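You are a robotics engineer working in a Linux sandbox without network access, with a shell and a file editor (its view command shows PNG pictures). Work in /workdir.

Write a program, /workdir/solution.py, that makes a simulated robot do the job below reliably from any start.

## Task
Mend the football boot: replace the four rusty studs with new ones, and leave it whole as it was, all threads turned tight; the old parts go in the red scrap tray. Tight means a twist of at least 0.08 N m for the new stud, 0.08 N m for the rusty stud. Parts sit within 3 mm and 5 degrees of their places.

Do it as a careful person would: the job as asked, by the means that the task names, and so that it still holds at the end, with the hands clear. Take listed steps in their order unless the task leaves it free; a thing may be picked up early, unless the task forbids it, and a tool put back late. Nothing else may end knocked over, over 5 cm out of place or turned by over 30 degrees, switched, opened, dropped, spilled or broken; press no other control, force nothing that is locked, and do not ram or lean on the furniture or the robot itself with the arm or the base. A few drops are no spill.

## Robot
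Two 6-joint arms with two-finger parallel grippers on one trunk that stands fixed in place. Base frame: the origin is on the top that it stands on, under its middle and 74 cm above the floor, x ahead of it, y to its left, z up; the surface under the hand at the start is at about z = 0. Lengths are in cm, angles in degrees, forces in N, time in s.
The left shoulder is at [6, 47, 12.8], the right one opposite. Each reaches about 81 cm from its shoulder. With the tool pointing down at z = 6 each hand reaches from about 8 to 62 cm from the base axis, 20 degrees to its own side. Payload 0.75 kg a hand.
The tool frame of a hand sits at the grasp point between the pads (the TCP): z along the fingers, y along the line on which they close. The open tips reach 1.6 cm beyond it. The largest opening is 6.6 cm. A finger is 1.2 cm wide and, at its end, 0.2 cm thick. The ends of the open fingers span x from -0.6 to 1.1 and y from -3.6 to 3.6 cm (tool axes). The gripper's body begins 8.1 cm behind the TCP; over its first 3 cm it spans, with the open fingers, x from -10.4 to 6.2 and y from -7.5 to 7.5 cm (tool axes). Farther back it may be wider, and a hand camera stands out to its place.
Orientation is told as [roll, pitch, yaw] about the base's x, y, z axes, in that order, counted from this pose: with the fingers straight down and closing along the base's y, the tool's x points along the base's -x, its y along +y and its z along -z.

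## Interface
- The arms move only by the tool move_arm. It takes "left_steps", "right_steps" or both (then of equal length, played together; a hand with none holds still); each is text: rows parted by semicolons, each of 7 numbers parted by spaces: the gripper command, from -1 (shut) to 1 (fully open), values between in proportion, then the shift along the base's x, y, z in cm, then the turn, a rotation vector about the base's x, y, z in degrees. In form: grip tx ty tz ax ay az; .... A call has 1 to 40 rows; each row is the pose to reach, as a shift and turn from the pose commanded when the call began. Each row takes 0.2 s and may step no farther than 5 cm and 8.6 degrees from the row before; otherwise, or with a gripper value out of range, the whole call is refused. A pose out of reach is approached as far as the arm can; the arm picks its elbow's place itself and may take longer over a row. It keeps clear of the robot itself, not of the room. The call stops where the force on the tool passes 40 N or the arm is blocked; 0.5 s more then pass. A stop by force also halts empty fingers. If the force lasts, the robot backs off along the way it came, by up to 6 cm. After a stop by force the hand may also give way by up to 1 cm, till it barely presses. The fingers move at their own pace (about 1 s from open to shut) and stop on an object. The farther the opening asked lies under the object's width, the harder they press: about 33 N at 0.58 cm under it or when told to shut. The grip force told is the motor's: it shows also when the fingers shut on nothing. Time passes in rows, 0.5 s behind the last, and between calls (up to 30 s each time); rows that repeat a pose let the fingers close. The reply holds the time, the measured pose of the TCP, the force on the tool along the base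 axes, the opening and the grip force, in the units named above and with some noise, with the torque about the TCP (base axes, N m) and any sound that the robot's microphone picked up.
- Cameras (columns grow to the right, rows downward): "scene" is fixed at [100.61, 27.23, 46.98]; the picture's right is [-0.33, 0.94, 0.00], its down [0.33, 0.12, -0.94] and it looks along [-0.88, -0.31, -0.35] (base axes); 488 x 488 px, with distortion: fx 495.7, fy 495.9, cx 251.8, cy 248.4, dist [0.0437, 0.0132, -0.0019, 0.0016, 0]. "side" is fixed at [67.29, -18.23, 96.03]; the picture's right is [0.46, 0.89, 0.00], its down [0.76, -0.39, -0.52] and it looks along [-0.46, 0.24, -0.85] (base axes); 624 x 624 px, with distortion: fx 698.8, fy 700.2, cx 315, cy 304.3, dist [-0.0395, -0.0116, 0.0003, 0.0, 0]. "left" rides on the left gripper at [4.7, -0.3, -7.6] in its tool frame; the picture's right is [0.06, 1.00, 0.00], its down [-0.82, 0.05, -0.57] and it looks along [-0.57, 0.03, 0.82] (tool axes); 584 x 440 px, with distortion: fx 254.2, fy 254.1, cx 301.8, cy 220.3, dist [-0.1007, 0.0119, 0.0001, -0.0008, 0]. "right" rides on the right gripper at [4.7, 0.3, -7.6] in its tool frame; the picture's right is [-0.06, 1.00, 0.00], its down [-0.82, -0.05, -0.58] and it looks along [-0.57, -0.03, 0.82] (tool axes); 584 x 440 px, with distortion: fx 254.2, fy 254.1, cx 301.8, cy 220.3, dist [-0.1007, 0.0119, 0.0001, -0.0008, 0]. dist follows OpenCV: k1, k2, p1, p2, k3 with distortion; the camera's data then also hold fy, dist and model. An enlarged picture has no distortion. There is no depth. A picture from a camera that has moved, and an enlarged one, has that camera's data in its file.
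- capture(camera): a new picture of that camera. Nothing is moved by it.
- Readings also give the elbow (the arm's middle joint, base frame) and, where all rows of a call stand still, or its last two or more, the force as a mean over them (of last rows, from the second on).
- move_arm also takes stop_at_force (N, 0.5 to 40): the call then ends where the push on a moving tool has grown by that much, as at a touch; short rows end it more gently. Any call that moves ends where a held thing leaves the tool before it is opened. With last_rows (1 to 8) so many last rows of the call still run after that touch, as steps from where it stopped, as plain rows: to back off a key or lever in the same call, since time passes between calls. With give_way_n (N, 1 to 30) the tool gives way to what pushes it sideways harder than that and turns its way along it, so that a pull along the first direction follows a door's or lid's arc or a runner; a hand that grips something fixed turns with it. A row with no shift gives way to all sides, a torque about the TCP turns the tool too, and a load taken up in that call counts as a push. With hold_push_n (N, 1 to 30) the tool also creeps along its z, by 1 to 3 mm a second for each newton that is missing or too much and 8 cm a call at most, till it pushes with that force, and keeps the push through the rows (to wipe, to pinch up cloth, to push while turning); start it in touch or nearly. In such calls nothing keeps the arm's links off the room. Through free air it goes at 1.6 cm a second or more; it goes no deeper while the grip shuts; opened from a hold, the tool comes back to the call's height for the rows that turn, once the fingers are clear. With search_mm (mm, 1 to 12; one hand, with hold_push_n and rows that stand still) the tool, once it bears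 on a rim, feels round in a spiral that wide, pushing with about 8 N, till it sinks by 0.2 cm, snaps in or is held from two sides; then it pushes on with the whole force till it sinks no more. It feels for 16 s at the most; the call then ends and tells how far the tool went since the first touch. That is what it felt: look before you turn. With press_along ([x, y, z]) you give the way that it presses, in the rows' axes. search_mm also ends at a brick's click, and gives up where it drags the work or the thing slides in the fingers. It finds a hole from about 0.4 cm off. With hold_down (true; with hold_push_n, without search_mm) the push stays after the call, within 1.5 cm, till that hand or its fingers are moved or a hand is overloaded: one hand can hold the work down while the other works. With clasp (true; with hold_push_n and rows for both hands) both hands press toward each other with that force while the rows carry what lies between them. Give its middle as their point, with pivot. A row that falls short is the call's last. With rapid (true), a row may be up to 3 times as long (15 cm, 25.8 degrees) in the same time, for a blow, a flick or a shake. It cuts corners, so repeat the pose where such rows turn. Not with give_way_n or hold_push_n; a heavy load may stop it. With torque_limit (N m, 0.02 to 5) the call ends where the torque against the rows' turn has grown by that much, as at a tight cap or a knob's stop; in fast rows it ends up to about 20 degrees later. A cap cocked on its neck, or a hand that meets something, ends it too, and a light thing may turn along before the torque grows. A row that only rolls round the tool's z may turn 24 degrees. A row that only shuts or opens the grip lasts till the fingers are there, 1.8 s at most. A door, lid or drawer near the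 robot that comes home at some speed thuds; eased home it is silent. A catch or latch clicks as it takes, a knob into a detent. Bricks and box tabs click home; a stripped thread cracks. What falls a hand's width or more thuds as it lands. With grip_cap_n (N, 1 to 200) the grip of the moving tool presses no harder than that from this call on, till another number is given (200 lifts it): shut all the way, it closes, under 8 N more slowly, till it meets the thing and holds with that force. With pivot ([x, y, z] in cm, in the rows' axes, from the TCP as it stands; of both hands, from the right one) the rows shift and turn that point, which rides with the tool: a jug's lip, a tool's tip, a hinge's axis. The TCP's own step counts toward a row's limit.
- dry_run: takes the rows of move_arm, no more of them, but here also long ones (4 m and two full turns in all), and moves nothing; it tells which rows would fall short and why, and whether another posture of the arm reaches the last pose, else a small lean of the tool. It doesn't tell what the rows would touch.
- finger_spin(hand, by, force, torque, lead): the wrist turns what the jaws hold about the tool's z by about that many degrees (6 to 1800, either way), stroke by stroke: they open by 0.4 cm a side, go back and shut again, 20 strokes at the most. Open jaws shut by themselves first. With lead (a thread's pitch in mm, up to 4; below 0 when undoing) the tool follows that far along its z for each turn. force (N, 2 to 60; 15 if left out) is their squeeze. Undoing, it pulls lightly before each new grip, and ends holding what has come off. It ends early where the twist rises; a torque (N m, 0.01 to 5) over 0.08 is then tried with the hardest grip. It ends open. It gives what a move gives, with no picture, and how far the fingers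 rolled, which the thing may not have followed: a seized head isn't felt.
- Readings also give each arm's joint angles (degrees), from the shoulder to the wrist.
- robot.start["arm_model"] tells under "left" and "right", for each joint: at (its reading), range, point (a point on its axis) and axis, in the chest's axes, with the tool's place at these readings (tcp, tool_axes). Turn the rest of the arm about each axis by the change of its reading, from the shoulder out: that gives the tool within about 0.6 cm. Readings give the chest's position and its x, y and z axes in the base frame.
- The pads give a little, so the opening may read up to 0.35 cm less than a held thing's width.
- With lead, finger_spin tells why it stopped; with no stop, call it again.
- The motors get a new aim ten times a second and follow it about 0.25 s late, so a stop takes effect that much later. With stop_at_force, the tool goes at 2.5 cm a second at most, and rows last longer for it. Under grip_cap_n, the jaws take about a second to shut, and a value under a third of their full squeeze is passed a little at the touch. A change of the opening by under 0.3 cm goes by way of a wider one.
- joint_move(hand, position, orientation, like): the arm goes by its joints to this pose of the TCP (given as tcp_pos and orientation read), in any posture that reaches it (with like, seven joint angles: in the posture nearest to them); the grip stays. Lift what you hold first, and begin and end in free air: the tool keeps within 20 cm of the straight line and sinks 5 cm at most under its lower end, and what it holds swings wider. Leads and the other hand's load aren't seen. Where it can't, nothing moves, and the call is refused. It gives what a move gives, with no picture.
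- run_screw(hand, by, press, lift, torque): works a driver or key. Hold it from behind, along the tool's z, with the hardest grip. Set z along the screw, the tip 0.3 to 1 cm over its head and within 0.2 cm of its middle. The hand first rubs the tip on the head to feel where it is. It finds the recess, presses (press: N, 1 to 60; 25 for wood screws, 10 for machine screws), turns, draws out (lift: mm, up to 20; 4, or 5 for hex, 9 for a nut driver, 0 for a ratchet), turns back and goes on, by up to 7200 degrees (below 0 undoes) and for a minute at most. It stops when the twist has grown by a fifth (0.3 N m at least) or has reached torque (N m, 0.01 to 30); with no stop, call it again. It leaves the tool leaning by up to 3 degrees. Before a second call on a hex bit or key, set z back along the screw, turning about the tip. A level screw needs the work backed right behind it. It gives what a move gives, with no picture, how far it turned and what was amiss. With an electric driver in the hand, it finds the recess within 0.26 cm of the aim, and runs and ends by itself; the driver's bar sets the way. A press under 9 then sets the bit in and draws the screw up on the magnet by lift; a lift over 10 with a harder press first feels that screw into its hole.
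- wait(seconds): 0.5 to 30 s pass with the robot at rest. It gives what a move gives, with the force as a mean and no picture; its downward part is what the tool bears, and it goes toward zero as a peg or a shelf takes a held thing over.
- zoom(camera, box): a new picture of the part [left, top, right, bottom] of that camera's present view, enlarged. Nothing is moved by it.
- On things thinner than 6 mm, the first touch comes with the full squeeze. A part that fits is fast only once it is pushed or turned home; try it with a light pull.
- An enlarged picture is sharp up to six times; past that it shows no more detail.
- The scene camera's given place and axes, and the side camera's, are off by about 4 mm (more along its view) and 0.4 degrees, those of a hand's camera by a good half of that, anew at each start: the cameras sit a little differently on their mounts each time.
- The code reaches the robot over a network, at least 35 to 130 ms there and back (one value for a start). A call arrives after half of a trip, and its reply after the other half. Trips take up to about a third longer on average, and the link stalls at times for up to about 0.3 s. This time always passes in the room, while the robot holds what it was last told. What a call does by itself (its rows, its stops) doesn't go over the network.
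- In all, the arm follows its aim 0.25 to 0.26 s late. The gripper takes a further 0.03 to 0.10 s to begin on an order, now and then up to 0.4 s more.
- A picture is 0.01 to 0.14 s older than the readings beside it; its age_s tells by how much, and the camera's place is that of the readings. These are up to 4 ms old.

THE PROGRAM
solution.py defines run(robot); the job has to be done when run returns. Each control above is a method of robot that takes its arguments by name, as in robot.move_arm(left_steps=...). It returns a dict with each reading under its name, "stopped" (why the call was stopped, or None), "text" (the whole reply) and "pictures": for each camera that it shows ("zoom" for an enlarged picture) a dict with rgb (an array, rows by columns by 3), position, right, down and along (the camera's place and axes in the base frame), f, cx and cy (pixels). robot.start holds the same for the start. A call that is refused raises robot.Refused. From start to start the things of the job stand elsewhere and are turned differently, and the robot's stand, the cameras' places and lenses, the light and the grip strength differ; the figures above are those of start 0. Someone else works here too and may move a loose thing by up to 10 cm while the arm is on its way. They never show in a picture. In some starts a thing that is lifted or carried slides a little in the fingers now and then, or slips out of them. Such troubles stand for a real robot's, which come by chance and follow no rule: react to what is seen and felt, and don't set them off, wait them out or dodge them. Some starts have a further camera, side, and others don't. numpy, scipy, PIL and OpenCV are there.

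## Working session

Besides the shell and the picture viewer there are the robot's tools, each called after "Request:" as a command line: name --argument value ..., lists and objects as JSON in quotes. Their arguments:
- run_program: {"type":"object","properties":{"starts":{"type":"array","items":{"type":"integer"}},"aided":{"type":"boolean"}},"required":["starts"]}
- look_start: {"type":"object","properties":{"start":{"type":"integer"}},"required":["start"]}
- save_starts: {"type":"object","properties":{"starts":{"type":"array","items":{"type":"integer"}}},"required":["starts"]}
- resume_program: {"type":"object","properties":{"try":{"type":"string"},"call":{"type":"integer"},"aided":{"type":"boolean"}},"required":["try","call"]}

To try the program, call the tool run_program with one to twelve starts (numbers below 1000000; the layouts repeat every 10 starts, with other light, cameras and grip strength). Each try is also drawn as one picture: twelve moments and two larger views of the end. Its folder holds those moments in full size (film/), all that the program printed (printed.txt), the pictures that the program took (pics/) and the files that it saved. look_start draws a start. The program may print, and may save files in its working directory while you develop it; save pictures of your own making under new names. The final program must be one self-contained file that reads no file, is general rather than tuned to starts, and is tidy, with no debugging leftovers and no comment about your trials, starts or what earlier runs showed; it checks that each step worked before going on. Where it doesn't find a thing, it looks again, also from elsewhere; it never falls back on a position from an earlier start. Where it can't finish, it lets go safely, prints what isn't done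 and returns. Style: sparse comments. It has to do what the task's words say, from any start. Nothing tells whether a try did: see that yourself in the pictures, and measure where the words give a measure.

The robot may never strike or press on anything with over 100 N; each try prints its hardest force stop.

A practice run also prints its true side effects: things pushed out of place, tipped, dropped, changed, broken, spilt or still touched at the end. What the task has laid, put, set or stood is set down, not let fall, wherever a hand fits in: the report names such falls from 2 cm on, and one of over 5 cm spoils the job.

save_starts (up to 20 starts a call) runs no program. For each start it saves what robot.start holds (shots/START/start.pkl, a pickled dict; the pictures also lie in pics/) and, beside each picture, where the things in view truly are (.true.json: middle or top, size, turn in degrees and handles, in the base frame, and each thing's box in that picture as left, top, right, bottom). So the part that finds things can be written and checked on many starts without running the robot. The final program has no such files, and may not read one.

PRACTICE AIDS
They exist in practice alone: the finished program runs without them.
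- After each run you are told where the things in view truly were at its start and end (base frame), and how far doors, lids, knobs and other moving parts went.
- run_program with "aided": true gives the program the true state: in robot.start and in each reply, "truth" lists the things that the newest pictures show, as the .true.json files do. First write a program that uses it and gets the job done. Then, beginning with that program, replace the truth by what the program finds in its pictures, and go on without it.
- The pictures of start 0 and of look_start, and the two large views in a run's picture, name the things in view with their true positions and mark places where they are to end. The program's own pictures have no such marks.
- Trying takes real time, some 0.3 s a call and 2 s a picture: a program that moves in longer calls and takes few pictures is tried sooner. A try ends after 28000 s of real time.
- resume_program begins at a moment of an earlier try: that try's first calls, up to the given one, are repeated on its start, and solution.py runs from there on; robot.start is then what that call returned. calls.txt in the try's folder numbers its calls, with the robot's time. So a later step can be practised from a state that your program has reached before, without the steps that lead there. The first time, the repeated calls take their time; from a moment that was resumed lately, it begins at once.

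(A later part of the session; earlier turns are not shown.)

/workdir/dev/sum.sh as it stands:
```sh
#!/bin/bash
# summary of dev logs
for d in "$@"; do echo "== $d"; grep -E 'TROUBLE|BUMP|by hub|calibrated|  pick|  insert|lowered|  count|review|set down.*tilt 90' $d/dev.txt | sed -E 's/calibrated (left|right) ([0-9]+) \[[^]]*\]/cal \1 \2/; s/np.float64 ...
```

```bash
cd /workdir; cat src/e_bench*
```

```text
OPENING, STROKE = 3.2, 330
COLLAR_GAP = 1.54, 1.85
HALF_WIDTH = 57.5
TABLE = np.array([(7, -HALF_WIDTH), (64, HALF_WIDTH)])


def refit_boot(views, guess):
    """The boot's pose as the arm meets it here, from pictures taken close together."""
    spread = np.array([1, 1, 0.15, 0.7, 0.7, 3])
    level = np.r_[guess[:2], 0, 0, 0, guess[5]]
    return least_squares(lambda x: np.concatenate([edge_errors(view, x) / 2 for view in views] + [(x - level) / spread]),
                         guess, loss='soft_l1', max_nfev=20).x


def holding(arm, point, depth, R):
    """The posture that has this point between the pads, `depth` short of the tips."""
    return arm.solve(point - R[..., 2] * (TIP - depth), R)


def by_roll(arm, postures):
    return sorted(postures, key=lambda q: -q[5] * np.sign(arm.q[5]))


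class Bench:
    """What is known of the things on the table, and the ways of looking at them."""

    def __init__(self, robot):
        self.arms = [Arm(robot, 'left'), Arm(robot, 'right')]
        self.boot = self.board = self.tray = None
        self.states = [None] * len(SEATS)
        self.studs, self.last_missed = [], np.zeros(3)
        self.random = np.random.default_rng(0)

    def seat(self, index):
        return place_points(self.boot, np.r_[SEATS[index], SEAT_Z])

    def inlay(self):
        return place_points(self.boot, edge_points(INLAY, 7)[0])

    def boot_boxes(self):
        parts = ((-4.6, 5.1, 5, 7, SOLE_Z), (6.3, 4, 6, 7, SOLE_Z), (0, 2.7, 14.3, 7, SOLE_Z), (-10, 4, 2, 7, SOLE_Z),
                 (8, 2.5, 2.5, 0, 8), (0, 7, 12.5, 0, 1))
        return [box(place_points(self.boot, np.array([0, y, SOLE_Z])), self.boot[5], *size) for y, *size in parts]

    def boxes(self, leave_out=None):
        """Everything that a hand must keep clear of, but for one stud or seat."""
        boxes = [box((0, 0), 0, 5, 5, 0, 70)] + [box(arm.chain.shoulder, 0, 9, 9, 0, 8) for arm in self.arms]
        boxes += [box((30, side * (HALF_WIDTH + 20)), 0, 60, 20, 0, 99) for side in (-1, 1)]
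        if self.boot is None:
            return boxes + [box((35, 0), 0, 25, 30, 0, 17)]
        boxes += self.boot_boxes() + [box(self.seat(i), 0, 0.9, 0.9, 13, SEAT_Z if state == 'empty' else 16.5)
                                      for i, state in enumerate(self.states) if i != leave_out]
        if self.board is not None:
            boxes += [box(self.board, self.board[2], *BOARD, 0, 0.9), box(self.board, self.board[2], *BOARD - 1.5, 0, 1.7)]
        if self.tray is not None:
            for way in np.vstack([np.eye(2), -np.eye(2)]):
                middle = self.tray[:2] + about(2, self.tray[2])[:2, :2] @ (way * (TRAY - 0.4))
                boxes.append(box(middle, self.tray[2], *np.where(way, 0.6, TRAY), 0, 2.4))
        return boxes + [box(stud.centre, 0, 0.85, 0.85, 0, stud.centre[2] + 1)
                        for stud in self.studs if stud is not leave_out]

    def in_sight(self, eye, points):
        """Which points on the table are seen past the boot."""
        part = np.clip((np.array([6, 9, 12, 15, 16.5]) - 1) / (eye[..., 2, None] - 1), 0, 1)
        line = points[..., None, :] + part[..., None] * (eye - points)[..., None, :]
        return box_distance(line, self.boot_boxes()).min(-1) > 1.3

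    def in_tray(self, points):
        return self.tray is not None and box_distance(points, [box(self.tray, self.tray[2], *TRAY, -1, 5)]) < 0

    def use(self, arm):
        """Gets the other arm out of the way."""
        for other in self.arms:
            if other is not arm:
                self.park(other)

    def park(self, arm):
        if np.abs(arm.q[:5] - PARK).max() > 5:
            arm.travel(np.r_[PARK, arm.q[5]], self.boxes())

    def picture(self, arm, q, point=None, radius=None):
        arm.travel(q, self.boxes())
        arm.rest()
        return arm.look(point, radius)

    def boot_in(self, view):
        """Whether the boot is found in a picture, where it was or else anywhere."""
        if self.boot is not None and fit_view(view, self.boot, self.states):
            return True
        yaws = range(-180, 180, 6) if self.boot is None else self.boot[5] + np.arange(-42, 43, 6)
        guess = spot_boot(view, yaws)
        return guess is not None and fit_view(view, guess, self.states)

    def aimed(self, arm, middle, distances, spread):
        """Postures, drawn by chance, in which the fingers point at the level of the sole near a place."""
        lean = turn(np.c_[self.random.normal(0, 24, (600, 2)), np.zeros(600)])
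        R = lean @ tool_frame(self.random.uniform(-180, 180, 600))
        aims = np.c_[self.random.normal(middle[:2], spread, (600, 2)), np.full(600, SOLE_Z)]
        postures = arm.solve(aims - R[..., 2] * self.random.uniform(*distances, (600, 1)), R)
        postures = postures[arm.slack(postures) > 4]
        return postures[arm.clearance(postures, self.boxes()) > 4]

    def find_boot(self, arm):
        """Looks for the boot until a picture shows it from toe to heel."""
        guess = np.array([34, 0, 0, 0, 0, 0]) if self.boot is None else self.boot
        outline = edge_points(SOLE, 2)[0]
        for attempt in range(14):
            postures = self.aimed(arm, guess, (13, 22), 6)[:60]
            middle = guess + np.r_[self.random.normal(0, 0.5 * attempt, 2), np.zeros(4)]
            shares = would_show(arm, postures, place_points(middle, outline * [1.5, 1.15, 1])).mean(1)
            view = self.picture(arm, postures[shares.argmax()])
            found = self.boot_in(view)  # DEV
            note('  find boot', arm.hand, '%.2f' % shares.max(), found and (view.boot, shows(view, place_points(view.boot, outline)).mean()))  # DEV
            if self.boot_in(view):
                guess = np.r_[view.boot[:2], 0, 0, 0, view.boot[5]]
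                if shows(view, place_points(view.boot, outline)).mean() > (0.9 if self.boot is None else 0.6):
                    self.boot = guess
                    return
        raise Trouble('the boot is not to be seen')

    def calibrate(self, arm):
        """Looks at the boot from many sides to learn the arm's errors and what is in the seats."""
        self.use(arm)
        arm.grip(OPENING)
        known = self.boot if any(other.white is not None for other in self.arms) else None
        self.boot = known
        TAG[0] = 'find'  # DEV
        self.find_boot(arm)
        TAG[0] = 'cal'  # DEV
        postures = self.aimed(arm, place_points(self.boot, np.array([0, 2, SOLE_Z])), (6, 16), 2)[:40]
        postures = postures[would_show(arm, postures, self.inlay()).mean(1) > 0.6][:11]
        views = [self.picture(arm, q) for q in by_roll(arm, postures)]
        for _ in range(2):
            views = [view for view in views if self.boot_in(view)]
            if len(views) < 7:
                raise Trouble('the boot is seen too seldom')
            boot, misfit = calibrate(arm, views)
            if misfit.max() > 3:
                arm.correct(np.zeros(15))
                raise Trouble('the pictures of the boot do not agree')
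            self.boot, self.states = boot, [a or b for a, b in zip(self.states, seat_states(views, boot))]
        note('calibrated', arm.hand, len(views), arm.errors, self.boot, misfit.max(), self.states)  # DEV
        if known is not None and np.linalg.norm(known[:2] - boot[:2]) < 2.5:
            arm.correct(arm.errors + np.r_[np.zeros(6), known[:2] - boot[:2], np.zeros(7)])
            self.boot = np.r_[known[:2], boot[2:]]
        arm.white = np.median([view.white for view in views], 0).astype(np.float32)

    def over_seat(self, arm, index, rise=0.0):
        """The posture for turning a stud, leaning as little as the reach allows, and that lean."""
        point = self.seat(index) + (0.4 + rise) * UP
        out = unit((point - arm.chain.shoulder) * [1, 1, 0])
        leans = np.arange(0, 40, 0.5)
        R = turn(np.outer(leans, np.cross(out, UP))) @ tool_frame(bearing(out))
        postures = holding(arm, point, 0.1, R)
        k = np.argmax(np.r_[arm.slack(postures)[:-1] > 0, True])
        return postures[k], leans[k]

    def seat_lookouts(self, arm, index):
        """Postures just above a seat that show the inlay, with the wrist turned two ways if that can be."""
        postures = np.array([np.r_[self.over_seat(arm, index, rise)[0][:5], roll]
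                             for rise in (3.5, 6.5, 10) for roll in range(-165, 166, 15)])
        shares = would_show(arm, postures, self.inlay()).mean(1)
        worth = shares - 0.05 * (arm.pose(postures)[0][:, 2] - SEAT_Z)
        first = np.argmax(worth - (shares < 0.7))
        others = (np.abs(wrap(postures[:, 5] - postures[first, 5])) > 100) & (shares >= 0.7)
        return by_roll(arm, postures[[first] + [np.argmax(worth + 9 * others)] * int(others.any())])

    def locate_seat(self, arm, index):
        """Finds where a seat is for this arm; returns what is in it."""
        self.use(arm)
        TAG[0] = 'seat'  # DEV
        for _ in range(4):
            before = self.seat(index)
            views = [self.picture(arm, q) for q in self.seat_lookouts(arm, index)]
            views = [view for view in views if self.boot_in(view)]
            if not views:
                self.find_boot(arm)
                continue
            if np.hypot(*(views[0].boot - views[-1].boot)[:2]) > 0.8:
                views = views[-1:]
            self.boot = refit_boot(views, views[-1].boot)
            note('  seat', index, arm.hand, len(views), self.boot, seat_states(views, self.boot)[index], [(t['centre'], t['yaw']) for t in true('football boot')])  # DEV
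            if np.linalg.norm(self.seat(index) - before) < 1.5:
                return seat_states(views, self.boot)[index]
        raise Trouble('the boot cannot be placed exactly')

    def lookouts(self, arm):
        """Postures from which, together, this arm's side of the table is seen twice."""
        side = np.sign(arm.chain.shoulder[1])
        x, y, heading, pitch = self.random.uniform((10, -8, -180, -10), (52, 42, 180, 20), (500, 4)).T
        postures = arm.solve(np.c_[x, y * side, np.full(500, 25)], tool_frame(heading, pitch))
        postures = postures[arm.slack(postures) > 3]
        postures = postures[arm.clearance(postures, self.boxes()) > 4][:150]
        x, y = grid(np.arange(10, 60, 3), side * np.arange(-10, 50, 3))
        cells = np.c_[x, y, np.ones(len(x))]
        eyes = [arm.camera(q)[0] for q in postures]
        seen = would_show(arm, postures, cells)
        seen &= [(unit(eye - cells)[:, 2] > 0.7) & self.in_sight(eye, cells) for eye in eyes]
        worth, chosen = np.ones(len(cells)), []
        for _ in range(7):
            best = np.argmax(np.dot(seen, worth))
            chosen.append(postures[best])
            worth[seen[best]] *= 0.3
            seen[best] = False
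        return by_roll(arm, chosen)

    def survey(self, arm):
        """Looks over this arm's side of the table for the board, the tray and loose studs."""
        self.use(arm)
        arm.grip(OPENING)
        TAG[0] = 'survey'  # DEV
        self.take_stock([self.picture(arm, q) for q in self.lookouts(arm)])

    def take_stock(self, views):
        board, share = fit_rectangle(views, 'board', 0.9, BOARD)
        self.board = board if share > 0.7 else self.board
        tray, share = fit_rectangle(views, 'tray', 2, TRAY)
        self.tray = tray if share > 0.8 else self.tray
        free = [unhidden(view) for view in views]

        def watchers(point):
            return np.array([shows(view, point[None], mask)[0] and self.in_sight(view.p, point)
                             and unit(view.p - point)[2] > 0.62 for view, mask in zip(views, free)])

        studs = []
        for kind in ('new', 'rusty'):
            spots = [(k, p) for k, view in enumerate(views) for p in spot_studs(view, kind)
                     if (p[:2] > TABLE[0]).all() and (p[:2] < TABLE[1]).all() and watchers(p)[k]
                     and not (kind == 'rusty' and self.in_tray(p))]
            while spots:
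                groups = [[s for s in spots if np.linalg.norm(s[1] - p) < 1.4] for _, p in spots]
                group = max(groups, key=len)
                spots = [s for s in spots if not any(s is member for member in group)]
                point, votes = np.mean([p for _, p in group], 0), len({k for k, _ in group})
                share = votes / max(watchers(point).sum(), 1.5)
                if share >= 0.45 and all(np.linalg.norm(point[:2] - s.centre[:2]) > 1.7 for s in studs):
                    studs.append(Stud(kind, np.r_[point[:2], 0.9]))
                    studs[-1].promise = share + 0.1 * votes

        def apart(stud, others, distance):
            return all(np.linalg.norm((stud.centre - other.centre)[:2]) > distance for other in others)

        kept = [s for s in self.studs if (s.seen_by and not apart(s, studs, 1))
                or (watchers(s.centre).sum() < 2 and apart(s, studs, 2))]
        self.studs = kept + [stud for stud in studs if apart(stud, kept, 1)]
        note('  stock', self.board, self.tray, [(s.kind, s.centre[:2], round(s.promise, 2)) for s in self.studs])  # DEV

    def viewpoints(self, arm, point):
        """Three postures that look at a point from close by and from different sides."""
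        heading, lean, way, distance = grid(np.arange(0, 360, 30) + self.random.uniform(0, 30), (0, 18, 36),
                                            range(0, 360, 60), (6, 10, 16))
        R = turn(np.c_[np.cos(np.radians(way)), np.sin(np.radians(way)), 0 * way] * lean[:, None]) @ tool_frame(heading)
        postures = arm.solve(point - R[..., 2] * distance[:, None], R)
        eyes = point + R @ arm.mount[0] - R[..., 2] * distance[:, None]
        good = np.flatnonzero((arm.slack(postures) > 2) & ((lean > 0) | (way == 0)) & self.in_sight(eyes, point))
        good = good[arm.clearance(postures[good], self.boxes()) > 2]
        sights = unit(eyes[good] - point)
        worth, chosen = -0.02 * distance[good] - 0.004 * lean[good] - 2 * np.abs(sights[:, 2] - 0.9), []
        for _ in range(min(3, len(good))):
            best = np.argmax(worth)
            chosen.append(postures[good[best]])
            worth = worth - np.maximum(0.65 - np.linalg.norm(sights - sights[best], axis=1), 0) * 2
        return by_roll(arm, chosen)

    def inspect(self, arm, stud):
        """Finds out exactly how a stud lies, or that it is not there."""
        postures = self.viewpoints(arm, stud.centre)
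        if len(postures) < 3:
            raise OutOfReach('a stud cannot be seen from close by')
        self.use(arm)
        arm.grip(OPENING)
        TAG[0] = 'stud'  # DEV
        views = [self.picture(arm, q, stud.centre, 3.2) for q in postures]
        fit = fit_stud(views, stud.kind, np.r_[stud.centre[:2], 0.9])
        note('  inspect', arm.hand, stud.kind, fit.centre, 'tilt %.0f %.0f match %.2f' % (fit.tilt, bearing(fit.axis), fit.match), LOG[-1][1], nearest(stud.kind, fit.centre))  # DEV
        if fit.match < 0.45 or not stands_out(views, fit) or not 0 < fit.centre[2] < 3.3:
            self.studs.remove(stud)
            self.last_missed = stud.centre if stud.promise > 1 else self.last_missed
        else:
            stud.centre, stud.axis, stud.seen_by = np.maximum(fit.centre, [-99, -99, 0.55]), fit.axis, arm
```

```bash
cd /workdir; cat src/f_hands*
```

```text
DEPTH = 0.35  # how far the tips reach past the middle of a loose stud's collar
START_TWIST = 16
TIGHT = 0.13  # N m
Way = collections.namedtuple('Way', 'cost arm pitch R opening')
Load = collections.namedtuple('Load', 'kind pitch')


class Hands(Bench):
    """Ways of taking, setting down and turning studs."""

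    def __init__(self, robot):
        super().__init__(robot)
        self.trim = dict.fromkeys(self.arms, 0.0)
        self.strokes = collections.Counter()

    def ways(self, arm, stud, leave_out=None, twist=0):
        """The best pose of the hand round a stud, for each pitch of the fingers against the stud's axis."""
        spin, pitch = grid(range(0, 360, 15), range(-135, 136, 5))
        R = about(2, bearing(stud.axis)) @ about(1, stud.tilt) @ tool_frame(spin, pitch)
        good = (lean_of(R) < (72 if twist else 56)) & (np.abs(R[:, 2, 1]) < 0.1)
        R, pitch = R[good], pitch[good]
        postures = np.array([holding(arm, stud.centre, DEPTH, R), holding(arm, stud.centre, DEPTH - 3.5, R),
                             holding(arm, stud.centre, DEPTH, about(2, -twist) @ R)])
        slack = np.where(np.ptp(postures[..., 5], axis=0) < 90, arm.slack(postures).min(0), -1)
        R, pitch, postures, slack = R[slack > 0], pitch[slack > 0], postures[:, slack > 0], slack[slack > 0]
        boxes = [b for b in self.boxes(stud if leave_out is None else leave_out) if box_distance(stud.centre, [b]) < 30]
        effort = (lean_of(R) / 25 + np.abs(postures[0]) @ [0, 0, 0, 1 / 60, 0, 1 / 600] + np.maximum(1 - slack / 8, 0)
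                  + np.maximum(-pitch, 0) / 60 + np.maximum(1 - arm.clearance(postures[1], boxes, OPENING) / 3, 0))
        ways = {}
        for opening, extra in ((OPENING, 0), (2.6, 0.7)):
            room = arm.clearance(postures[:3 if twist else 2], boxes, opening).min(0)
            costs = effort + extra + 3 * np.maximum(0.8 - room, 0)
            for k in np.flatnonzero(room > 0.25):
                if pitch[k] not in ways or costs[k] < ways[pitch[k]].cost:
                    ways[pitch[k]] = Way(costs[k], arm, pitch[k], R[k], opening)
        return ways

    def seat_ways(self, arm, index):
        return self.ways(arm, Stud('new', self.seat(index) + 0.9 * UP), index, START_TWIST)

    def check_hold(self, arm):
        if arm.gap < 0.4:
            raise Trouble('the stud has slipped out of the fingers')

    def check_collar(self, arm):
        self.check_hold(arm)
        if not COLLAR_GAP[0] < arm.gap < COLLAR_GAP[1]:
            raise Trouble('the stud is not held by its collar')

    def pick(self, stud, way):
        arm, R = way.arm, way.R
        self.use(arm)
        arm.grip(way.opening)
        TAG[0] = 'pick'  # DEV
        above = holding(arm, stud.centre, DEPTH - 3.5, R)
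        fit = refit_stud(self.picture(arm, above, stud.centre, 2.6), stud)
        note('  pick', arm.hand, stud.kind, 'pitch', way.pitch, 'lean %.0f' % lean_of(R), 'cost %.1f' % way.cost, way.opening, 'shift', fit.centre - stud.centre, 'match %.2f' % fit.match, nearest(stud.kind, fit.centre))  # DEV
        stud.seen_by = None
        if fit.match < 0.4 or np.linalg.norm(fit.centre - stud.centre) > 0.4:
            raise Trouble('the stud is no longer where it was seen')
        arm.go(holding(arm, fit.centre, DEPTH - 0.4, R))
        arm.settle(holding(arm, fit.centre, DEPTH, R))
        arm.rest()
        arm.grip(0)
        note('     gap', arm.gap, arm.p + (TIP - DEPTH) * arm.R[:, 2] - fit.centre, arm.reply[arm.hand + '_grip_force'])  # DEV
        if not COLLAR_GAP[0] < arm.gap < COLLAR_GAP[1] and (stud.kind == 'new' or arm.gap < 1.1):
            raise Trouble('the fingers missed the collar')
        self.studs.remove(stud)
        arm.load = Load(stud.kind, way.pitch)
        arm.go(above)
        self.check_hold(arm)

    def lower(self, arm, centre, R):
        """Brings the stud in the fingers down onto what is under this place."""
        q = holding(arm, centre + 0.6 * UP, DEPTH, R)
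        with contextlib.suppress(Bump):
            arm.go(q + 0.1 * (arm.q - q))
            arm.settle(q)
            arm.creep(-0.24, 2, 8.5)

    def release(self, arm, opening=OPENING):
        """Opens the fingers where they are and draws them back."""
        arm.rest()
        arm.grip(opening)
        arm.load = None
        for way in (unit(UP - arm.R[:, 2]), UP, unit(UP + unit(arm.chain.shoulder - arm.p))):
            q = arm.solve(arm.p + 3.5 * way, arm.R)
            if arm.slack(q) > -3:
                return arm.go(q)
        arm.go(arm.q - [0, 5, 0, 0, 0, 0])

    def set_down(self, place, way):
        arm = way.arm
        arm.travel(holding(arm, place.centre, DEPTH - 3.5, way.R), self.boxes())
        self.check_hold(arm)
        self.lower(arm, place.centre, way.R)
        note('  set down', arm.hand, place.centre, 'tilt %.0f' % place.tilt, 'lean %.0f' % lean_of(way.R), arm.p + (TIP - DEPTH) * arm.R[:, 2] - place.centre, arm.gap, arm.reply['time_s'])  # DEV
        self.check_hold(arm)
        self.release(arm, way.opening)

    def approach_socket(self, arm, index):
        """Brings the stud over the socket and looks at the boot until it is sure where that is."""
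        TAG[0] = 'insert'  # DEV
        for _ in range(5):
            way, before = self.seat_ways(arm, index).get(arm.load.pitch), self.seat(index)
            if way is None:
                raise Trouble('the socket is out of reach')
            view = self.picture(arm, holding(arm, before + 0.9 * UP, DEPTH - 4.5, way.R))
            self.check_collar(arm)
            if not (self.boot_in(view) or fit_view(view, self.boot, self.states, fewest=8)):
                self.find_boot(arm)
                continue
            self.boot = refit_boot([view], view.boot)
            note('  insert', index, arm.hand, 'pitch', way.pitch, 'cost %.1f' % way.cost, 'shift', self.seat(index) - before, self.boot, 'stud off', (lambda t: t and (arm.R.T @ (np.array(t[1]) - np.array(true('football boot')[0]['centre']) + np.r_[self.boot[:2], 7.3 + self.boot[2]] - 0.2 * UP - arm.p) - [0, 0, TIP - DEPTH], t[2]))(true('football boot') and nearest('new', arm.p)))  # DEV
            if np.linalg.norm(self.seat(index) - before) < 0.7:
                return way
        raise Trouble('the socket cannot be placed exactly')

    def insert(self, arm, index):
        """Sets the stud in the fingers into a socket and starts its thread."""
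        way = self.approach_socket(arm, index)
        across = unit(way.R[:, 1] * [1, 1, 0])
        along = np.cross(across, UP)
        for a, b in ((0, 0), (0.28, 0), (-0.28, 0), (0, 0.28), (0, -0.28), (0.55, 0), (-0.55, 0)):
            centre = self.seat(index) + 0.9 * UP + a * along + b * across
            self.lower(arm, centre, way.R)
            note('     lowered', a, b, arm.p + (TIP - DEPTH) * arm.R[:, 2] - centre, arm.gap, arm.support)  # DEV
            self.check_hold(arm)
            if self.thread_takes(arm):
                self.states[index], self.strokes[index] = 'new', 0
                return self.release(arm, way.opening)
            self.check_collar(arm)
        raise Trouble('the stud does not find the socket')

    def thread_takes(self, arm):
        """Twists the stud a little and tries it with a light pull."""
        centre, R = arm.p + (TIP - DEPTH) * arm.R[:, 2], arm.R
        for angle in (START_TWIST / 2, START_TWIST):
            with contextlib.suppress(Bump):
                arm.go(holding(arm, centre, DEPTH, about(2, -angle) @ R))
        return self.resists_pull(arm)

    def resists_pull(self, arm):
        z = arm.p[2]  # DEV
        held_back = arm.creep(0.3, 0.45, 12.5)
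        note('     pull', held_back, '%.2f' % (arm.p[2] - z), arm.gap, arm.reply[arm.hand + '_contact_force'], arm.reply['time_s'])  # DEV
        return held_back and arm.gap > 0.4

    def take_hold(self, arm, index, sense, rise):
        """Shuts the fingers on the collar of a stud in its seat, with the wrist wound back for a stroke."""
        for attempt in range(5):
            roll = -sense * arm.chain.sign[5] * STROKE / 2
            q = np.r_[self.over_seat(arm, index, rise + self.trim[arm])[0][:5], roll]
            arm.grip(OPENING)
            if np.linalg.norm(arm.pose(q)[0] - arm.p) > 0.8:
                arm.travel(np.r_[self.over_seat(arm, index, 2.5)[0][:5], roll], self.boxes(index))
            arm.go(q)
            arm.settle(q)
            arm.rest()
            arm.grip(0)
            note('     hold', index, arm.hand, 'gap', arm.gap, arm.p - arm.pose(q)[0], 'trim %.2f' % self.trim[arm], arm.reply[arm.hand + '_contact_force'], arm.reply['time_s'])  # DEV
            if COLLAR_GAP[0] < arm.gap < COLLAR_GAP[1]:
                return
            if 1 < arm.gap < 2.3:
                self.trim[arm] = np.clip(self.trim[arm] + (0.2 if arm.gap > COLLAR_GAP[1] else -0.2), -0.6, 0.6)
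            if attempt % 2 or not 1 < arm.gap < 2.3:
                self.release(arm)
                self.locate_seat(arm, index)
        raise Trouble('the fingers do not find the collar')

    def lift_out(self, arm, index):
        self.states[index], arm.load = 'empty', Load(self.states[index], 0)
        arm.go(np.r_[self.over_seat(arm, index, 3.5)[0][:5], arm.q[5]])
        self.check_hold(arm)

    def unscrew(self, arm, index):
        """Turns a rusty stud until it comes away in the fingers."""
        for _ in range(9):
            self.take_hold(arm, index, -1, min(0.06 * self.strokes[index], 0.25))
            arm.roll(-STROKE)
            self.strokes[index] += 1
            if self.strokes[index] > 3 and not self.resists_pull(arm):
                self.check_hold(arm)
                return self.lift_out(arm, index)
            arm.rest()
        raise Trouble('the rusty stud does not come free')

    def tighten(self, arm, index):
        """Turns a new stud home until the wrist feels well over the twist asked for."""
        for _ in range(11):
            self.take_hold(arm, index, 1, max(0.25 - 0.06 * self.strokes[index], 0))
            stopped = arm.roll(STROKE - 30, 23.8 if self.strokes[index] < 5 else 10, torque_limit=TIGHT)
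            note('     stroke', self.strokes[index], 'q6 %.0f' % arm.q[5], 'twist %.2f' % arm.twist, arm.gap, stopped and stopped[:70])  # DEV
            if not stopped:
                self.strokes[index] += 1
            elif self.is_tight(arm):
                return self.release(arm)
        if not self.resists_pull(arm) and arm.gap > 0.4:
            self.lift_out(arm, index)
        raise Trouble('the new stud does not come tight')

    def is_tight(self, arm):
        """Leans into the turn by small steps until the twist has twice been felt."""
        felt = 0
        while felt < 2 and COLLAR_GAP[0] < arm.gap < COLLAR_GAP[1] and arm.q[5] * arm.chain.sign[5] < STROKE / 2:
            arm.roll(2 if felt else 4)
            note('        twist %.2f' % arm.twist, 'q6 %.0f' % arm.q[5], arm.gap)  # DEV
            felt = felt + 1 if arm.twist > TIGHT else 0
        return felt == 2 and arm.gap > COLLAR_GAP[0]
```

```bash
cd /workdir; cat src/g_job*; cat dev/devlog.py dev/tail.py
```

```text
def pair(takes, leaves):
    """The cheapest way to take a stud and to leave it again without changing the grip."""
    pairs = [(takes[pitch].cost + leaves[pitch].cost, takes[pitch], leaves[pitch]) for pitch in takes if pitch in leaves]
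    return cheapest(pairs)


def cheapest(pairs):
    return min(pairs, key=lambda item: item[0], default=(99, None, None))


class Job(Hands):
    """Decides what is to be done next, and what to do when a step fails."""

    def __init__(self, robot):
        super().__init__(robot)
        self.loose_seats, self.surveyed, self.worn = set(), set(), set()
        self.scrapped, self.reviewed = 0, False
        self.failures = collections.Counter()

    def nearest_first(self, point):
        return sorted(self.arms, key=lambda arm: np.linalg.norm(point[:2] - arm.chain.shoulder[:2]))

    def turner(self, index, preferred=None):
        arms = self.nearest_first(self.seat(index))
        return min(arms, key=lambda arm: self.over_seat(arm, index)[1] - 3 * (arm is preferred))

    def free_spots(self, arms, near):
        """Clear places on the table within easy reach of these arms."""
        x, y = grid(range(12, 56, 2), range(-44, 45, 2))
        points, boxes = np.c_[x, y, np.full(len(x), 0.9)], self.boxes()
        room = np.minimum(box_distance(points, boxes) + 4, box_distance(points + 10 * UP, boxes))
        reach = np.array([np.linalg.norm((points - arm.chain.shoulder)[:, :2], axis=1) for arm in arms])
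        worth = np.minimum(room, 14) - 0.5 * np.maximum(np.abs(reach - 40) - 6, 0).max(0)
        worth = np.where((room > 7) & ~self.in_tray(points), worth - 0.05 * np.linalg.norm(points - near, axis=1), -99)
        for _ in range(4):
            spot = points[worth.argmax()]
            worth[np.linalg.norm(points - spot, axis=1) < 6] = -99
            yield spot

    def waysides(self, kind, groups, near):
        """Poses in which a stud could be left within reach of a group of arms, the handiest first."""
        spots = [spot for arms in groups for spot in self.free_spots(arms, near)]
        yield from (Stud(kind, spot) for spot in spots)
        yield from (Stud(kind, spot, axis_of(90, heading)) for spot in spots[::2] for heading in range(0, 360, 30))

    def leave_on_table(self, place, way):
        self.set_down(place, way)
        self.studs.append(place)

    def put_aside(self, arm, plan=None):
        """Sets the stud in the fingers down on the table, where `plan` can take it up if that is given."""
        for place in self.waysides(arm.load.kind, [self.arms if plan else [arm]], arm.p):
            way = self.ways(arm, place).get(arm.load.pitch)
            if way and (plan is None or plan(place)[1]):
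                return self.leave_on_table(place, way)
        raise Trouble('there is no room to set the stud down')

    def take(self, stud, plan):
        """Picks a stud up as `plan` wants it and returns the arm, or else does what brings that nearer."""
        _, way, _ = plan(stud)
        if way is None:
            self.relocate(stud, plan)
        elif stud.seen_by is not way.arm:
            self.inspect(way.arm, stud)
        else:
            self.pick(stud, way)
            return way.arm

    def relocate(self, stud, plan):
        """Moves a stud that cannot be used as it lies to where, and into a pose in which, it can."""
        for arm in self.nearest_first(stud.centre):
            takes = self.ways(arm, stud)
            for place in self.waysides(stud.kind, [[arm], self.arms], stud.centre) if takes else ():
                _, take, leave = pair(takes, self.ways(arm, place, stud))
                if take and plan(place)[1]:
                    if stud.seen_by is not arm:
                        return self.inspect(arm, stud)
                    self.pick(stud, take)
                    return self.leave_on_table(place, leave)
        stud.seen_by, stud.promise = None, stud.promise - 1
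        raise Trouble(f'a {stud.kind} stud lies where the fingers cannot take it')

    def inspected(self, kind, count):
        """Up to so many loose studs whose pose is known; the table is searched again if some are missing."""
        found = self.inspect_known(kind, count)
        for arm in self.nearest_first(self.last_missed):
            if len(found) < count:
                self.survey(arm)
                found = self.inspect_known(kind, count)
        if not found:
            raise Trouble(f'no loose {kind} stud is to be seen')
        return found

    def inspect_known(self, kind, count):
        found = []
        for stud in sorted((s for s in self.studs if s.kind == kind), key=lambda s: -s.promise - 9 * bool(s.seen_by)):
            for arm in self.nearest_first(stud.centre if kind == 'new' else 0.8 * stud.centre[:2] + 0.2 * self.tray[:2]):
                if len(found) < count and stud in self.studs and not stud.seen_by:
                    with contextlib.suppress(OutOfReach):
                        self.inspect(arm, stud)
            found += [stud] if stud.seen_by else []
        return found[:count]

    def tray_place(self, axis=UP):
        along = about(2, self.tray[2]) @ [0, (-1.4, 1.4, -4.2, 4.2)[self.scrapped % 4], 0]
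        return Stud('rusty', np.r_[self.tray[:2], 1.3] + along, axis)

    def tray_ways(self, arm):
        ways = {}
        for axis in [UP] + [axis_of(90, self.tray[2] + heading) for heading in range(0, 360, 90)]:
            for pitch, way in self.ways(arm, self.tray_place(axis)).items():
                ways[pitch] = min(way, ways.get(pitch, way), key=lambda w: w.cost)
        return ways

    def scrap_plan(self, stud):
        return cheapest([pair(self.ways(arm, stud), self.tray_ways(arm)) for arm in self.arms])

    def tray_in(self, view):
        """Whether a picture shows the tray where it was."""
        tray, share = fit_rectangle([view], 'tray', 2, TRAY, self.tray)
        note('  tray', tray, '%.2f' % share, self.tray, [(t['centre'], t['yaw']) for t in true('red scrap tray')])  # DEV
        return share > 0.3 and np.linalg.norm(tray[:2] - self.tray[:2]) < 1.3 and abs(tray[2] - self.tray[2]) < 10

    def to_tray(self, arm):
        """Sets the stud in the fingers down in the tray, after a last look at where that stands."""
        TAG[0] = 'tray'  # DEV
        for _ in range(3):
            way, place = self.tray_ways(arm).get(arm.load.pitch), self.tray_place()
            if way is None:
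                return self.put_aside(arm, self.scrap_plan)
            view = self.picture(arm, holding(arm, place.centre, DEPTH - 6, way.R))
            self.check_hold(arm)
            if self.tray_in(view):
                self.set_down(place, way)
                self.scrapped += 1
                return
            self.take_stock([self.picture(arm, q) for q in self.lookouts(arm)])
        raise Trouble('the tray is not where it was seen')

    def count_tray(self):
        arm = self.nearest_first(self.tray)[0]
        self.use(arm)
        arm.grip(OPENING)
        TAG[0] = 'count'  # DEV
        for _ in range(3):
            views = [self.picture(arm, q) for q in self.tray_lookouts(arm)]
            if views and self.tray_in(views[0]):
                self.scrapped = max(count_scrap(view, self.tray) for view in views)
                note('  count', self.scrapped, LOG[-2:])  # DEV
                return
            self.survey(arm)
        raise Trouble('the tray is not where it was seen')

    def tray_lookouts(self, arm):
        """Two postures in which the camera looks straight down into the tray, with the fingers off to its side."""
        R = tool_frame(self.tray[2] + np.arange(0, 360, 30))
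        postures = arm.solve(np.r_[self.tray[:2], 21] - R @ (arm.mount[0] - [0.5, 0, 0]), R)
        postures = postures[arm.slack(postures) > 0]
        postures = postures[arm.clearance(postures, self.boxes()) > 2]
        return by_roll(arm, sorted(postures, key=lambda q: -q[5])[::max(len(postures) // 2, 1)][:2])

    def learn(self, arm):
        """Calibrate an arm."""
        self.calibrate(arm)

    def look_round(self, arm):
        """Look over the table."""
        self.survey(arm)
        self.surveyed.add(arm)

    def find_tray(self):
        """Find the scrap tray."""
        for arm in self.arms:
            self.survey(arm)
        if self.tray is None:
            raise Trouble('the tray is not to be seen')

    def remove(self, index):
        """Unscrew a rusty stud."""
        self.worn.add(index)
        arm = self.turner(index, self.nearest_first(self.tray)[0])
        arm.grip(OPENING)
        if self.locate_seat(arm, index) == 'empty':
            self.states[index] = 'empty'
        else:
            self.unscrew(arm, index)
            self.to_tray(arm)

    def unscrapped(self):
        return sum(self.states[index] != 'rusty' for index in self.worn) - self.scrapped

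    def scrap(self):
        """Bring a rusty stud to the tray."""
        if not any(stud.kind == 'rusty' for stud in self.studs):
            self.count_tray()
        if self.unscrapped() > 0:
            arm = self.take(self.inspected('rusty', 1)[0], self.scrap_plan)
            if arm:
                self.to_tray(arm)

    def fit(self):
        """Set a new stud into an empty socket."""
        empty = [index for index, state in enumerate(self.states) if state == 'empty']
        studs = self.inspected('new', len(empty))
        seats = [{arm: self.seat_ways(arm, index) for arm in self.arms} for index in empty]

        def plans(stud):
            takes = {arm: self.ways(arm, stud) for arm in self.arms}
            return [cheapest([pair(takes[arm], seat[arm]) for arm in self.arms]) for seat in seats]

        costs = np.array([[plan[0] for plan in plans(stud)] for stud in studs])
        note('  costs', str(costs.round(1).tolist()))  # DEV
        shares = zip(*linear_sum_assignment(costs))
        row, column = max(shares, key=lambda cell: (studs[cell[0]].promise > 0, -costs[cell]))
        arm = self.take(studs[row], lambda stud: plans(stud)[column])
        if arm:
            self.insert(arm, empty[column])
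            self.loose_seats.add(empty[column])

    def finish(self, index):
        """Turn a new stud tight."""
        arm = self.turner(index)
        arm.grip(OPENING)
        if self.locate_seat(arm, index) == 'empty':
            self.states[index] = 'empty'
        else:
            self.tighten(arm, index)
        self.loose_seats.remove(index)

    def review(self):
        """Check the boot and the tray."""
        self.count_tray()
        arm = self.nearest_first(self.tray)[0]
        TAG[0] = 'review'  # DEV
        postures = self.aimed(arm, self.boot, (8, 15), 4)[:60]
        points = np.vstack([self.inlay()[:6]] + [self.seat(index) for index in range(len(SEATS))])
        postures = postures[np.argsort(-would_show(arm, postures, points).sum(1))[:3]]
        views = [self.picture(arm, q) for q in by_roll(arm, postures)]
        seen = seat_states([view for view in views if self.boot_in(view)], self.boot)
        note('  review', seen)  # DEV
        for index, state in enumerate(seen):
            if state != 'new':
                self.states[index] = self.locate_seat(self.turner(index), index) or self.states[index]
        self.reviewed = not self.steps_at_hand()

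    def steps_at_hand(self):
        steps = [(self.scrap,)] * (self.unscrapped() > 0)
        steps += [(self.remove, index) for index, state in enumerate(self.states) if state == 'rusty']
        steps += [(self.finish, index) for index in self.loose_seats if self.states[index] == 'new']
        return steps + [(self.fit,)] * ('empty' in self.states)

    def steps(self):
        """The steps still to be done, the most urgent first."""
        for arm in self.arms[::-1]:
            if arm.load:
                return [(self.empty_hand, arm)]
            if arm.white is None:
                return [(self.learn, arm)]
            if arm not in self.surveyed:
                return [(self.look_round, arm)]
        if self.tray is None:
            return [(self.find_tray,)]
        return self.steps_at_hand() or [(self.review,)] * (not self.reviewed)

    def empty_hand(self, arm):
        """Set down the stud in the fingers."""
        self.check_hold(arm)
        self.put_aside(arm)

    def free_fingers(self):
        """Opens fingers that a failed step has left shut on nothing, or on a stud that needs no holding."""
        for arm in self.arms:
            if arm.load and arm.gap < 0.4:
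                self.last_missed, arm.load = arm.p, None
            if arm.gap_asked == 0 and not arm.load:
                self.release(arm)

    def work(self):
        for _ in range(90):
            step = next((step for step in self.steps() if self.failures[step] < 7), None)
            if step is None:
                break
            note('STEP', step[0].__name__, [getattr(a, 'hand', a) for a in step[1:]], max(a.reply['time_s'] for a in self.arms))  # DEV
            try:
                step[0](*step[1:])
            except Trouble as trouble:
                print(f'{step[0].__doc__} Not yet: {trouble}.')
                note('TROUBLE', trouble)  # DEV
                self.failures[step] += 1
                with contextlib.suppress(Trouble):
                    self.free_fingers()

    def leave(self):
        for arm in self.arms:
            with contextlib.suppress(Trouble):
                if arm.gap_asked == 0:
                    if arm.load:
                        arm.creep(-0.8, 45, 8.5)
                    self.release(arm)
                self.park(arm)


def run(robot):
    job = Job(robot)
    job.work()
    job.leave()
    undone = job.steps() + job.steps_at_hand()
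    print('Not done: ' + ' '.join({step[0].__doc__: 0 for step in undone}) if undone else 'The boot is mended.')


import pickle  # DEV
np.set_printoptions(precision=2, suppress=True, linewidth=200)  # DEV
LOG, TRUTH, PICS, TAG = [], [], [], ['']  # DEV
def keep(arm, picture, q): PICS.append(dict(tag=TAG[0], hand=arm.hand, q=q, gap=arm.gap, errors=arm.errors.copy(), t=arm.reply['time_s'], truth=list(TRUTH), pic={**picture, 'rgb': cv2.imencode('.png', picture['rgb'])[1]}))  # DEV
def dump(robot): pickle.dump(dict(log=LOG, pics=PICS, start={**robot.start, 'pictures': {k: {**v, 'rgb': cv2.imencode('.png', v['rgb'])[1]} for k, v in robot.start['pictures'].items()}}), open('log.pkl', 'wb'))  # DEV
def true(name, T=None): return [t for t in (TRUTH if T is None else T) if t['name'] == name]  # DEV
def nearest(kind, P): return min([(round(float(np.linalg.norm(np.array(t['centre']) - P)), 2), t['centre'], t['tilt'], t['yaw']) for t in true(kind + ' stud')], default=None)  # DEV
DEVFILE = open('dev.txt', 'w') if 'FakeRobot' not in globals() and 'glob' not in globals() else None  # DEV
def note(*a): print(*a, file=DEVFILE, flush=True)  # DEV


_run = run
def run(robot):
    try:
        _run(robot)
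    finally:
        dump(robot)
```

```bash
cd /workdir; ls runs/025_start21; W=220 dev/sum.sh runs/025_start21; cat runs/025_start21/dev.txt | grep -E 'STEP|costs|inspect|stock' | cut -c1-260 | tail -50
```

```text
calls.txt
dev.txt
film
film.png
log.pkl
pics
printed.txt
solution.py
== runs/025_start21
cal right 11 [37.33  4.37  0.    0.    0.    0.11] 0.8036926551880939 ['rusty', 'new', 'rusty', 'rusty', 'new', 'rusty']
cal left 11 [36.98  4.48  0.    0.    0.   -0.01] 0.7077576539168055 ['rusty', 'new', 'rusty', 'rusty', 'new', 'rusty']
       by hub right [  76.   30.   78.   -1.   74. -167.] [76. 31. 80. -1. 72.  0.] False False
  pick right rusty pitch 0 lean 0 cost 0.6 3.2 shift [-0.05  0.01  0.  ] match 0.81 (0.54, [17.7, -0.2, 0.9], 0, -73.0)
       by hub right [  76.   30.   78.   -1.   74. -148.] [ 73.  17. 101.   6.  47. -65.] False False
  pick right rusty pitch 0 lean 0 cost 0.7 3.2 shift [-0.02  0.02  0.  ] match 0.76 (0.54, [17.7, -0.1, 0.9], 0, -63.0)
       by hub right [  76.   30.   78.   -1.   74. -156.] [76. 31. 79. -1. 72.  0.] False False
  pick right rusty pitch 0 lean 0 cost 0.7 3.2 shift [-0.03  0.02  0.  ] match 0.76 (0.58, [17.7, -0.1, 0.9], 0, -59.0)
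  pick left new pitch 0 lean 0 cost 0.0 3.2 shift [0.   0.04 0.  ] match 0.80 (0.36, [46.8, 36.3, 1.1], 0, -33.0)
  insert 2 left pitch 0 cost 0.0 shift [-0.04 -0.03 -0.02] [37.35  4.35 -0.05  0.32  0.34  0.14] stud off (([-0.05, -0.02,  0.15]), 1)
     lowered 0 0 [-0.    0.06  0.08] 1.62 16.6
  pick left new pitch 0 lean 0 cost 0.7 3.2 shift [-0.01  0.04  0.  ] match 0.79 (0.36, [41.9, 32.5, 2.0], 0, -160.0)
  insert 0 left pitch 0 cost 0.1 shift [ 0.31 -0.12 -1.06] [37.64  4.22 -0.91 -0.8  -0.    0.06] stud off (([-0.33, -0.  ,  1.02]), 1)
TROUBLE the socket is out of reach
TROUBLE a new stud lies where the fingers cannot take it
TROUBLE a new stud lies where the fingers cannot take it
TROUBLE a new stud lies where the fingers cannot take it
TROUBLE a new stud lies where the fingers cannot take it
TROUBLE a new stud lies where the fingers cannot take it
TROUBLE a new stud lies where the fingers cannot take it
STEP learn ['right'] 0.0
STEP look_round ['right'] 41.7
  stock None [ 40.7  -26.25  12.  ] [('new', array([49.78, 13.45]), 0.77), ('new', array([50.39, 19.92]), 0.77)]
STEP learn ['left'] 60.3
STEP look_round ['left'] 96.0
  stock [36.2  32.85  1.5 ] [ 40.7  -26.25  12.  ] [('new', array([42.61, 33.19]), np.float64(1.73)), ('new', array([47.17, 36.77]), np.float64(1.3)), ('new', array([50.28, 19.15]), np.float64(1.3)), ('new', array([49.6 , 12.69]), np.float64(1.2))]
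STEP remove [0] 115.1
STEP scrap [] 212.7
  inspect right rusty [18.23 -0.14  0.67] tilt 0 0 match 0.76 [(2.08, 0), (2.03, 90), (2.01, 90)] (0.58, [17.7, -0.2, 0.9], 0, -73.0)
STEP remove [2] 268.4
STEP scrap [] 360.9
  inspect right rusty [18.19 -0.1   0.63] tilt 0 0 match 0.75 [(2.01, 0), (1.96, 90), (1.94, 90)] (0.56, [17.7, -0.1, 0.9], 0, -63.0)
STEP remove [3] 406.9
STEP scrap [] 520.4
  inspect right rusty [18.24 -0.09  0.63] tilt 0 0 match 0.75 [(2.0, 0), (1.96, 90), (1.93, 90)] (0.6, [17.7, -0.1, 0.9], 0, -59.0)
STEP remove [5] 578.8
STEP fit [] 673.1
  inspect left new [42.2  32.59  1.85] tilt 0 0 match 0.76 [(0.92, 0), (0.82, 111), (0.71, 111), (0.62, 90)] (0.35, [41.9, 32.5, 2.0], 0, -160.0)
  inspect left new [47.1  36.38  0.94] tilt 0 0 match 0.75 [(0.81, 0), (0.64, 111), (0.54, 111), (0.51, 90)] (0.35, [46.8, 36.3, 1.1], 0, -33.0)
  inspect left new [50.   19.2   0.93] tilt 0 0 match 0.75 [(0.83, 0), (0.6, 111), (0.57, 111), (0.44, 90)] (0.36, [49.7, 19.1, 1.1], 0, 111.0)
  inspect left new [49.41 12.79  0.91] tilt 0 0 match 0.73 [(0.8, 0), (0.61, 111), (0.54, 111), (0.43, 90)] (0.38, [49.1, 12.7, 1.1], 0, 155.0)
  costs [[0.7, 0.7, 1.8, 2.9], [0.1, 0.1, 1.2, 2.3], [0.5, 0.5, 1.3, 2.6], [1.4, 1.4, 1.7, 2.8]]
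STEP finish [2] 743.9
STEP fit [] 820.6
  costs [[0.7, 1.8, 3.2], [0.5, 1.3, 2.9], [1.3, 1.7, 3.1]]
STEP empty_hand ['left'] 845.2
STEP fit [] 856.3
  inspect left new [17.96 13.95  0.99] tilt 0 0 match 0.72 [(0.79, 0), (0.64, 111), (0.6, 111), (0.43, 90)] (0.32, [17.7, 13.8, 1.1], 0, 124.0)
  costs [[99, 99, 99], [99, 99, 99], [99, 99, 99]]
STEP fit [] 866.6
  inspect left new [49.97 19.2   0.9 ] tilt 0 0 match 0.76 [(0.82, 0), (0.53, 111), (0.5, 111), (0.39, 90)] (0.35, [49.7, 19.1, 1.1], 0, 111.0)
  costs [[99, 99, 99], [99, 99, 99], [99, 99, 99]]
STEP fit [] 897.6
  inspect left new [17.99 13.96  1.01] tilt 0 0 match 0.72 [(0.79, 0), (0.65, 111), (0.61, 111), (0.44, 90)] (0.34, [17.7, 13.8, 1.1], 0, 124.0)
  costs [[99, 99, 99], [99, 99, 99], [99, 99, 99]]
STEP fit [] 938.4
  inspect left new [49.4  12.78  0.94] tilt 0 0 match 0.75 [(0.82, 0), (0.63, 111), (0.61, 111), (0.45, 90)] (0.35, [49.1, 12.7, 1.1], 0, 155.0)
  costs [[99, 99, 99], [99, 99, 99], [99, 99, 99]]
STEP fit [] 969.9
  inspect left new [17.99 13.96  1.02] tilt 0 0 match 0.73 [(0.8, 0), (0.66, 111), (0.61, 111), (0.45, 90)] (0.34, [17.7, 13.8, 1.1], 0, 124.0)
  costs [[99, 99, 99], [99, 99, 99], [99, 99, 99]]
STEP fit [] 1011.4
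  inspect left new [49.98 19.19  0.89] tilt 0 0 match 0.77 [(0.82, 0), (0.51, 111), (0.51, 111), (0.39, 90)] (0.36, [49.7, 19.1, 1.1], 0, 111.0)
  costs [[99, 99, 99], [99, 99, 99], [99, 99, 99]]
```

```bash
cd /workdir; cat dev/lib.py; cat dev/t5.py; cat dev/t10.py; nproc; free -g
```

```text
import glob,sys,os
for f in sorted(glob.glob('/workdir/src/[a-y]_*.py')):
    exec(compile(open(f).read(),f,'exec'))
    if f.endswith('a_geom.py'): exec(open('/workdir/dev/devlog.py').read())
class FakeRobot:
    class Refused(Exception): pass
    def __init__(s,start): s.start=start
def load(run):
    d=pickle.load(open(f'/workdir/runs/{run}/log.pkl','rb'))
    for v in d['start']['pictures'].values(): v['rgb']=cv2.imdecode(v['rgb'],1)
    rb=FakeRobot(d['start']); arms={h:Arm(rb,h) for h in('left','right')}; V=[]
    for p in d['pics']:
        p['pic']['rgb']=cv2.imdecode(p['pic']['rgb'],1); a=arms[p['hand']]; a.errors=p['errors']
        v=View(p['pic'],a,p['q']); v.tag=p['tag']; v.gap=p['gap']; v.truth=p['truth']; v.t=p['t']; v.hand=p['hand']; v.errors=p['errors']; V.append(v)
    return d,arms,V
def sheet(ims,cols,scale=1,out='/workdir/v/m.png',labels=None):
    ims=[cv2.resize(np.ascontiguousarray(i),None,fx=scale,fy=scale,interpolation=cv2.INTER_AREA if scale<=1 else cv2.INTER_CUBIC) for i in ims]
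    ims=[np.dstack([i]*3) if i.ndim==2 else i for i in ims]
    H=max(i.shape[0] for i in ims); W=max(i.shape[1] for i in ims); o=np.zeros(((len(ims)+cols-1)//cols*H,cols*W,3),np.uint8)
    for k,im in enumerate(ims):
        cv2.putText(im,str(k if labels is None else labels[k]),(3,14),0,.5,(255,255,0),1); y,x=divmod(k,cols); o[y*H:y*H+im.shape[0],x*W:x*W+im.shape[1]]=im
    cv2.imwrite(out,o[...,::-1])
def calib(arms,V):
    st=['rusty','new','rusty','rusty','new','rusty']; out={}
    for h in arms:
        ok=[]
        for v in [v for v in V if v.tag=='cal' and v.hand==h]:
            v.place(); g=spot_boot(v,range(-12,13,4))
            if g is not None and fit_view(v,g,st): ok.append(v)
        if ok:
            out[h]=calibrate(arms[h],ok)[0]; w=np.median([v.white for v in ok],0); arms[h].white=w.astype(np.float32)
    for v in V: v.place()
    return out
def show_fit(v,s):
    w,size,sh=appearance(v,s.kind,s.centre,s.axis); e=(v.evidence[...,0]*v.evidence[...,1]*200).astype(np.uint8); im=np.dstack([e]*3)//2+v.rgb//2
    for u,g in zip(v.project(w),sh): cv2.circle(im,tuple(np.int32(u)),1,(255,0,0) if g>.5 else (0,90,255),-1)
    return im
exec(open('dev/lib.py').read())
d,arms,V=load(sys.argv[1]); ims=[v.rgb for v in V if v.tag in sys.argv[2].split(',')]
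a,b=(int(sys.argv[3]),int(sys.argv[4])) if len(sys.argv)>3 else (0,99)
print(len(ims),ims[0].shape); sheet(ims[a:b],4,float(sys.argv[5]) if len(sys.argv)>5 else .6)
exec(open('dev/lib.py').read())
import time,json
d,arms,V=load('020_start17'); out=calib(arms,V)
J=Job(FakeRobot(d['start'])); J.arms=list(arms.values())
for a in J.arms: a.correct(np.zeros(15))
for L in map(int,sys.argv[1:]):
    T=json.load(open(f'shots/{L}/pics/000_scene.true.json'))['things']
    for c in ('left','right','side'):
        f=f'shots/{L}/pics/000_{c}.true.json'
        if os.path.exists(f): T+=[t for t in json.load(open(f))['things'] if t not in T and t.get('centre') not in [u.get('centre') for u in T]]
    b=true('football boot',T)[0]; J.boot=np.r_[b['centre'][:2],0,0,0,0]; J.states=['empty','new','empty','empty','new','empty']
    b=true('stud board',T)[0]; J.board=np.r_[b['centre'][:2],b['yaw']+90]; b=true('red scrap tray',T)[0]; J.tray=np.r_[b['centre'][:2],b['yaw']+90]
    J.studs=[]
    for t in true('new stud',T):
        if t['centre'][2]<5:
            ax=axis_of(t['tilt'],t['yaw']+90); J.studs.append(Stud('new',np.array(t['centre'])-.2*ax,ax))
    t0=time.time(); seats={i:{a:J.seat_ways(a,i) for a in J.arms} for i in (0,2,3,5)}; print('layout',L,'%.1fs'%(time.time()-t0),[(J.turner(i).hand[0],J.over_seat(J.turner(i),i)[1]) for i in seats])
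    for s in J.studs:
        t0=time.time(); tk={a:J.ways(a,s) for a in J.arms}; P=[min((J.pair(tk[a],seats[i][a]) for a in J.arms),key=lambda p:p[0]) for i in seats]
        print('  ',s.centre,'%.0f'%s.tilt,['%s p%d l%.0f o%.1f c%.1f'%(p[1].arm.hand[0],p[1].pitch,lean_of(p[1].R),p[1].opening,p[0]) if p[1] else '-' for p in P],[(min(t),max(t)) if t else None for t in tk.values()] if not P[0][1] else '','%.1fs'%(time.time()-t0))
    t0=time.time(); print('   spots',np.array(list(J.free_spots(J.arms,J.seat(0))))[:,:2].tolist(),np.array(list(J.free_spots(J.arms[:1],J.seat(0))))[:,:2].tolist(),[0 in J.tray_ways(a,0) for a in J.arms],'%.1fs'%(time.time()-t0))
2
               total        used        free      shared  buff/cache   available
Mem:               3           0           3           0           0           3
Swap:              0           0           0
```

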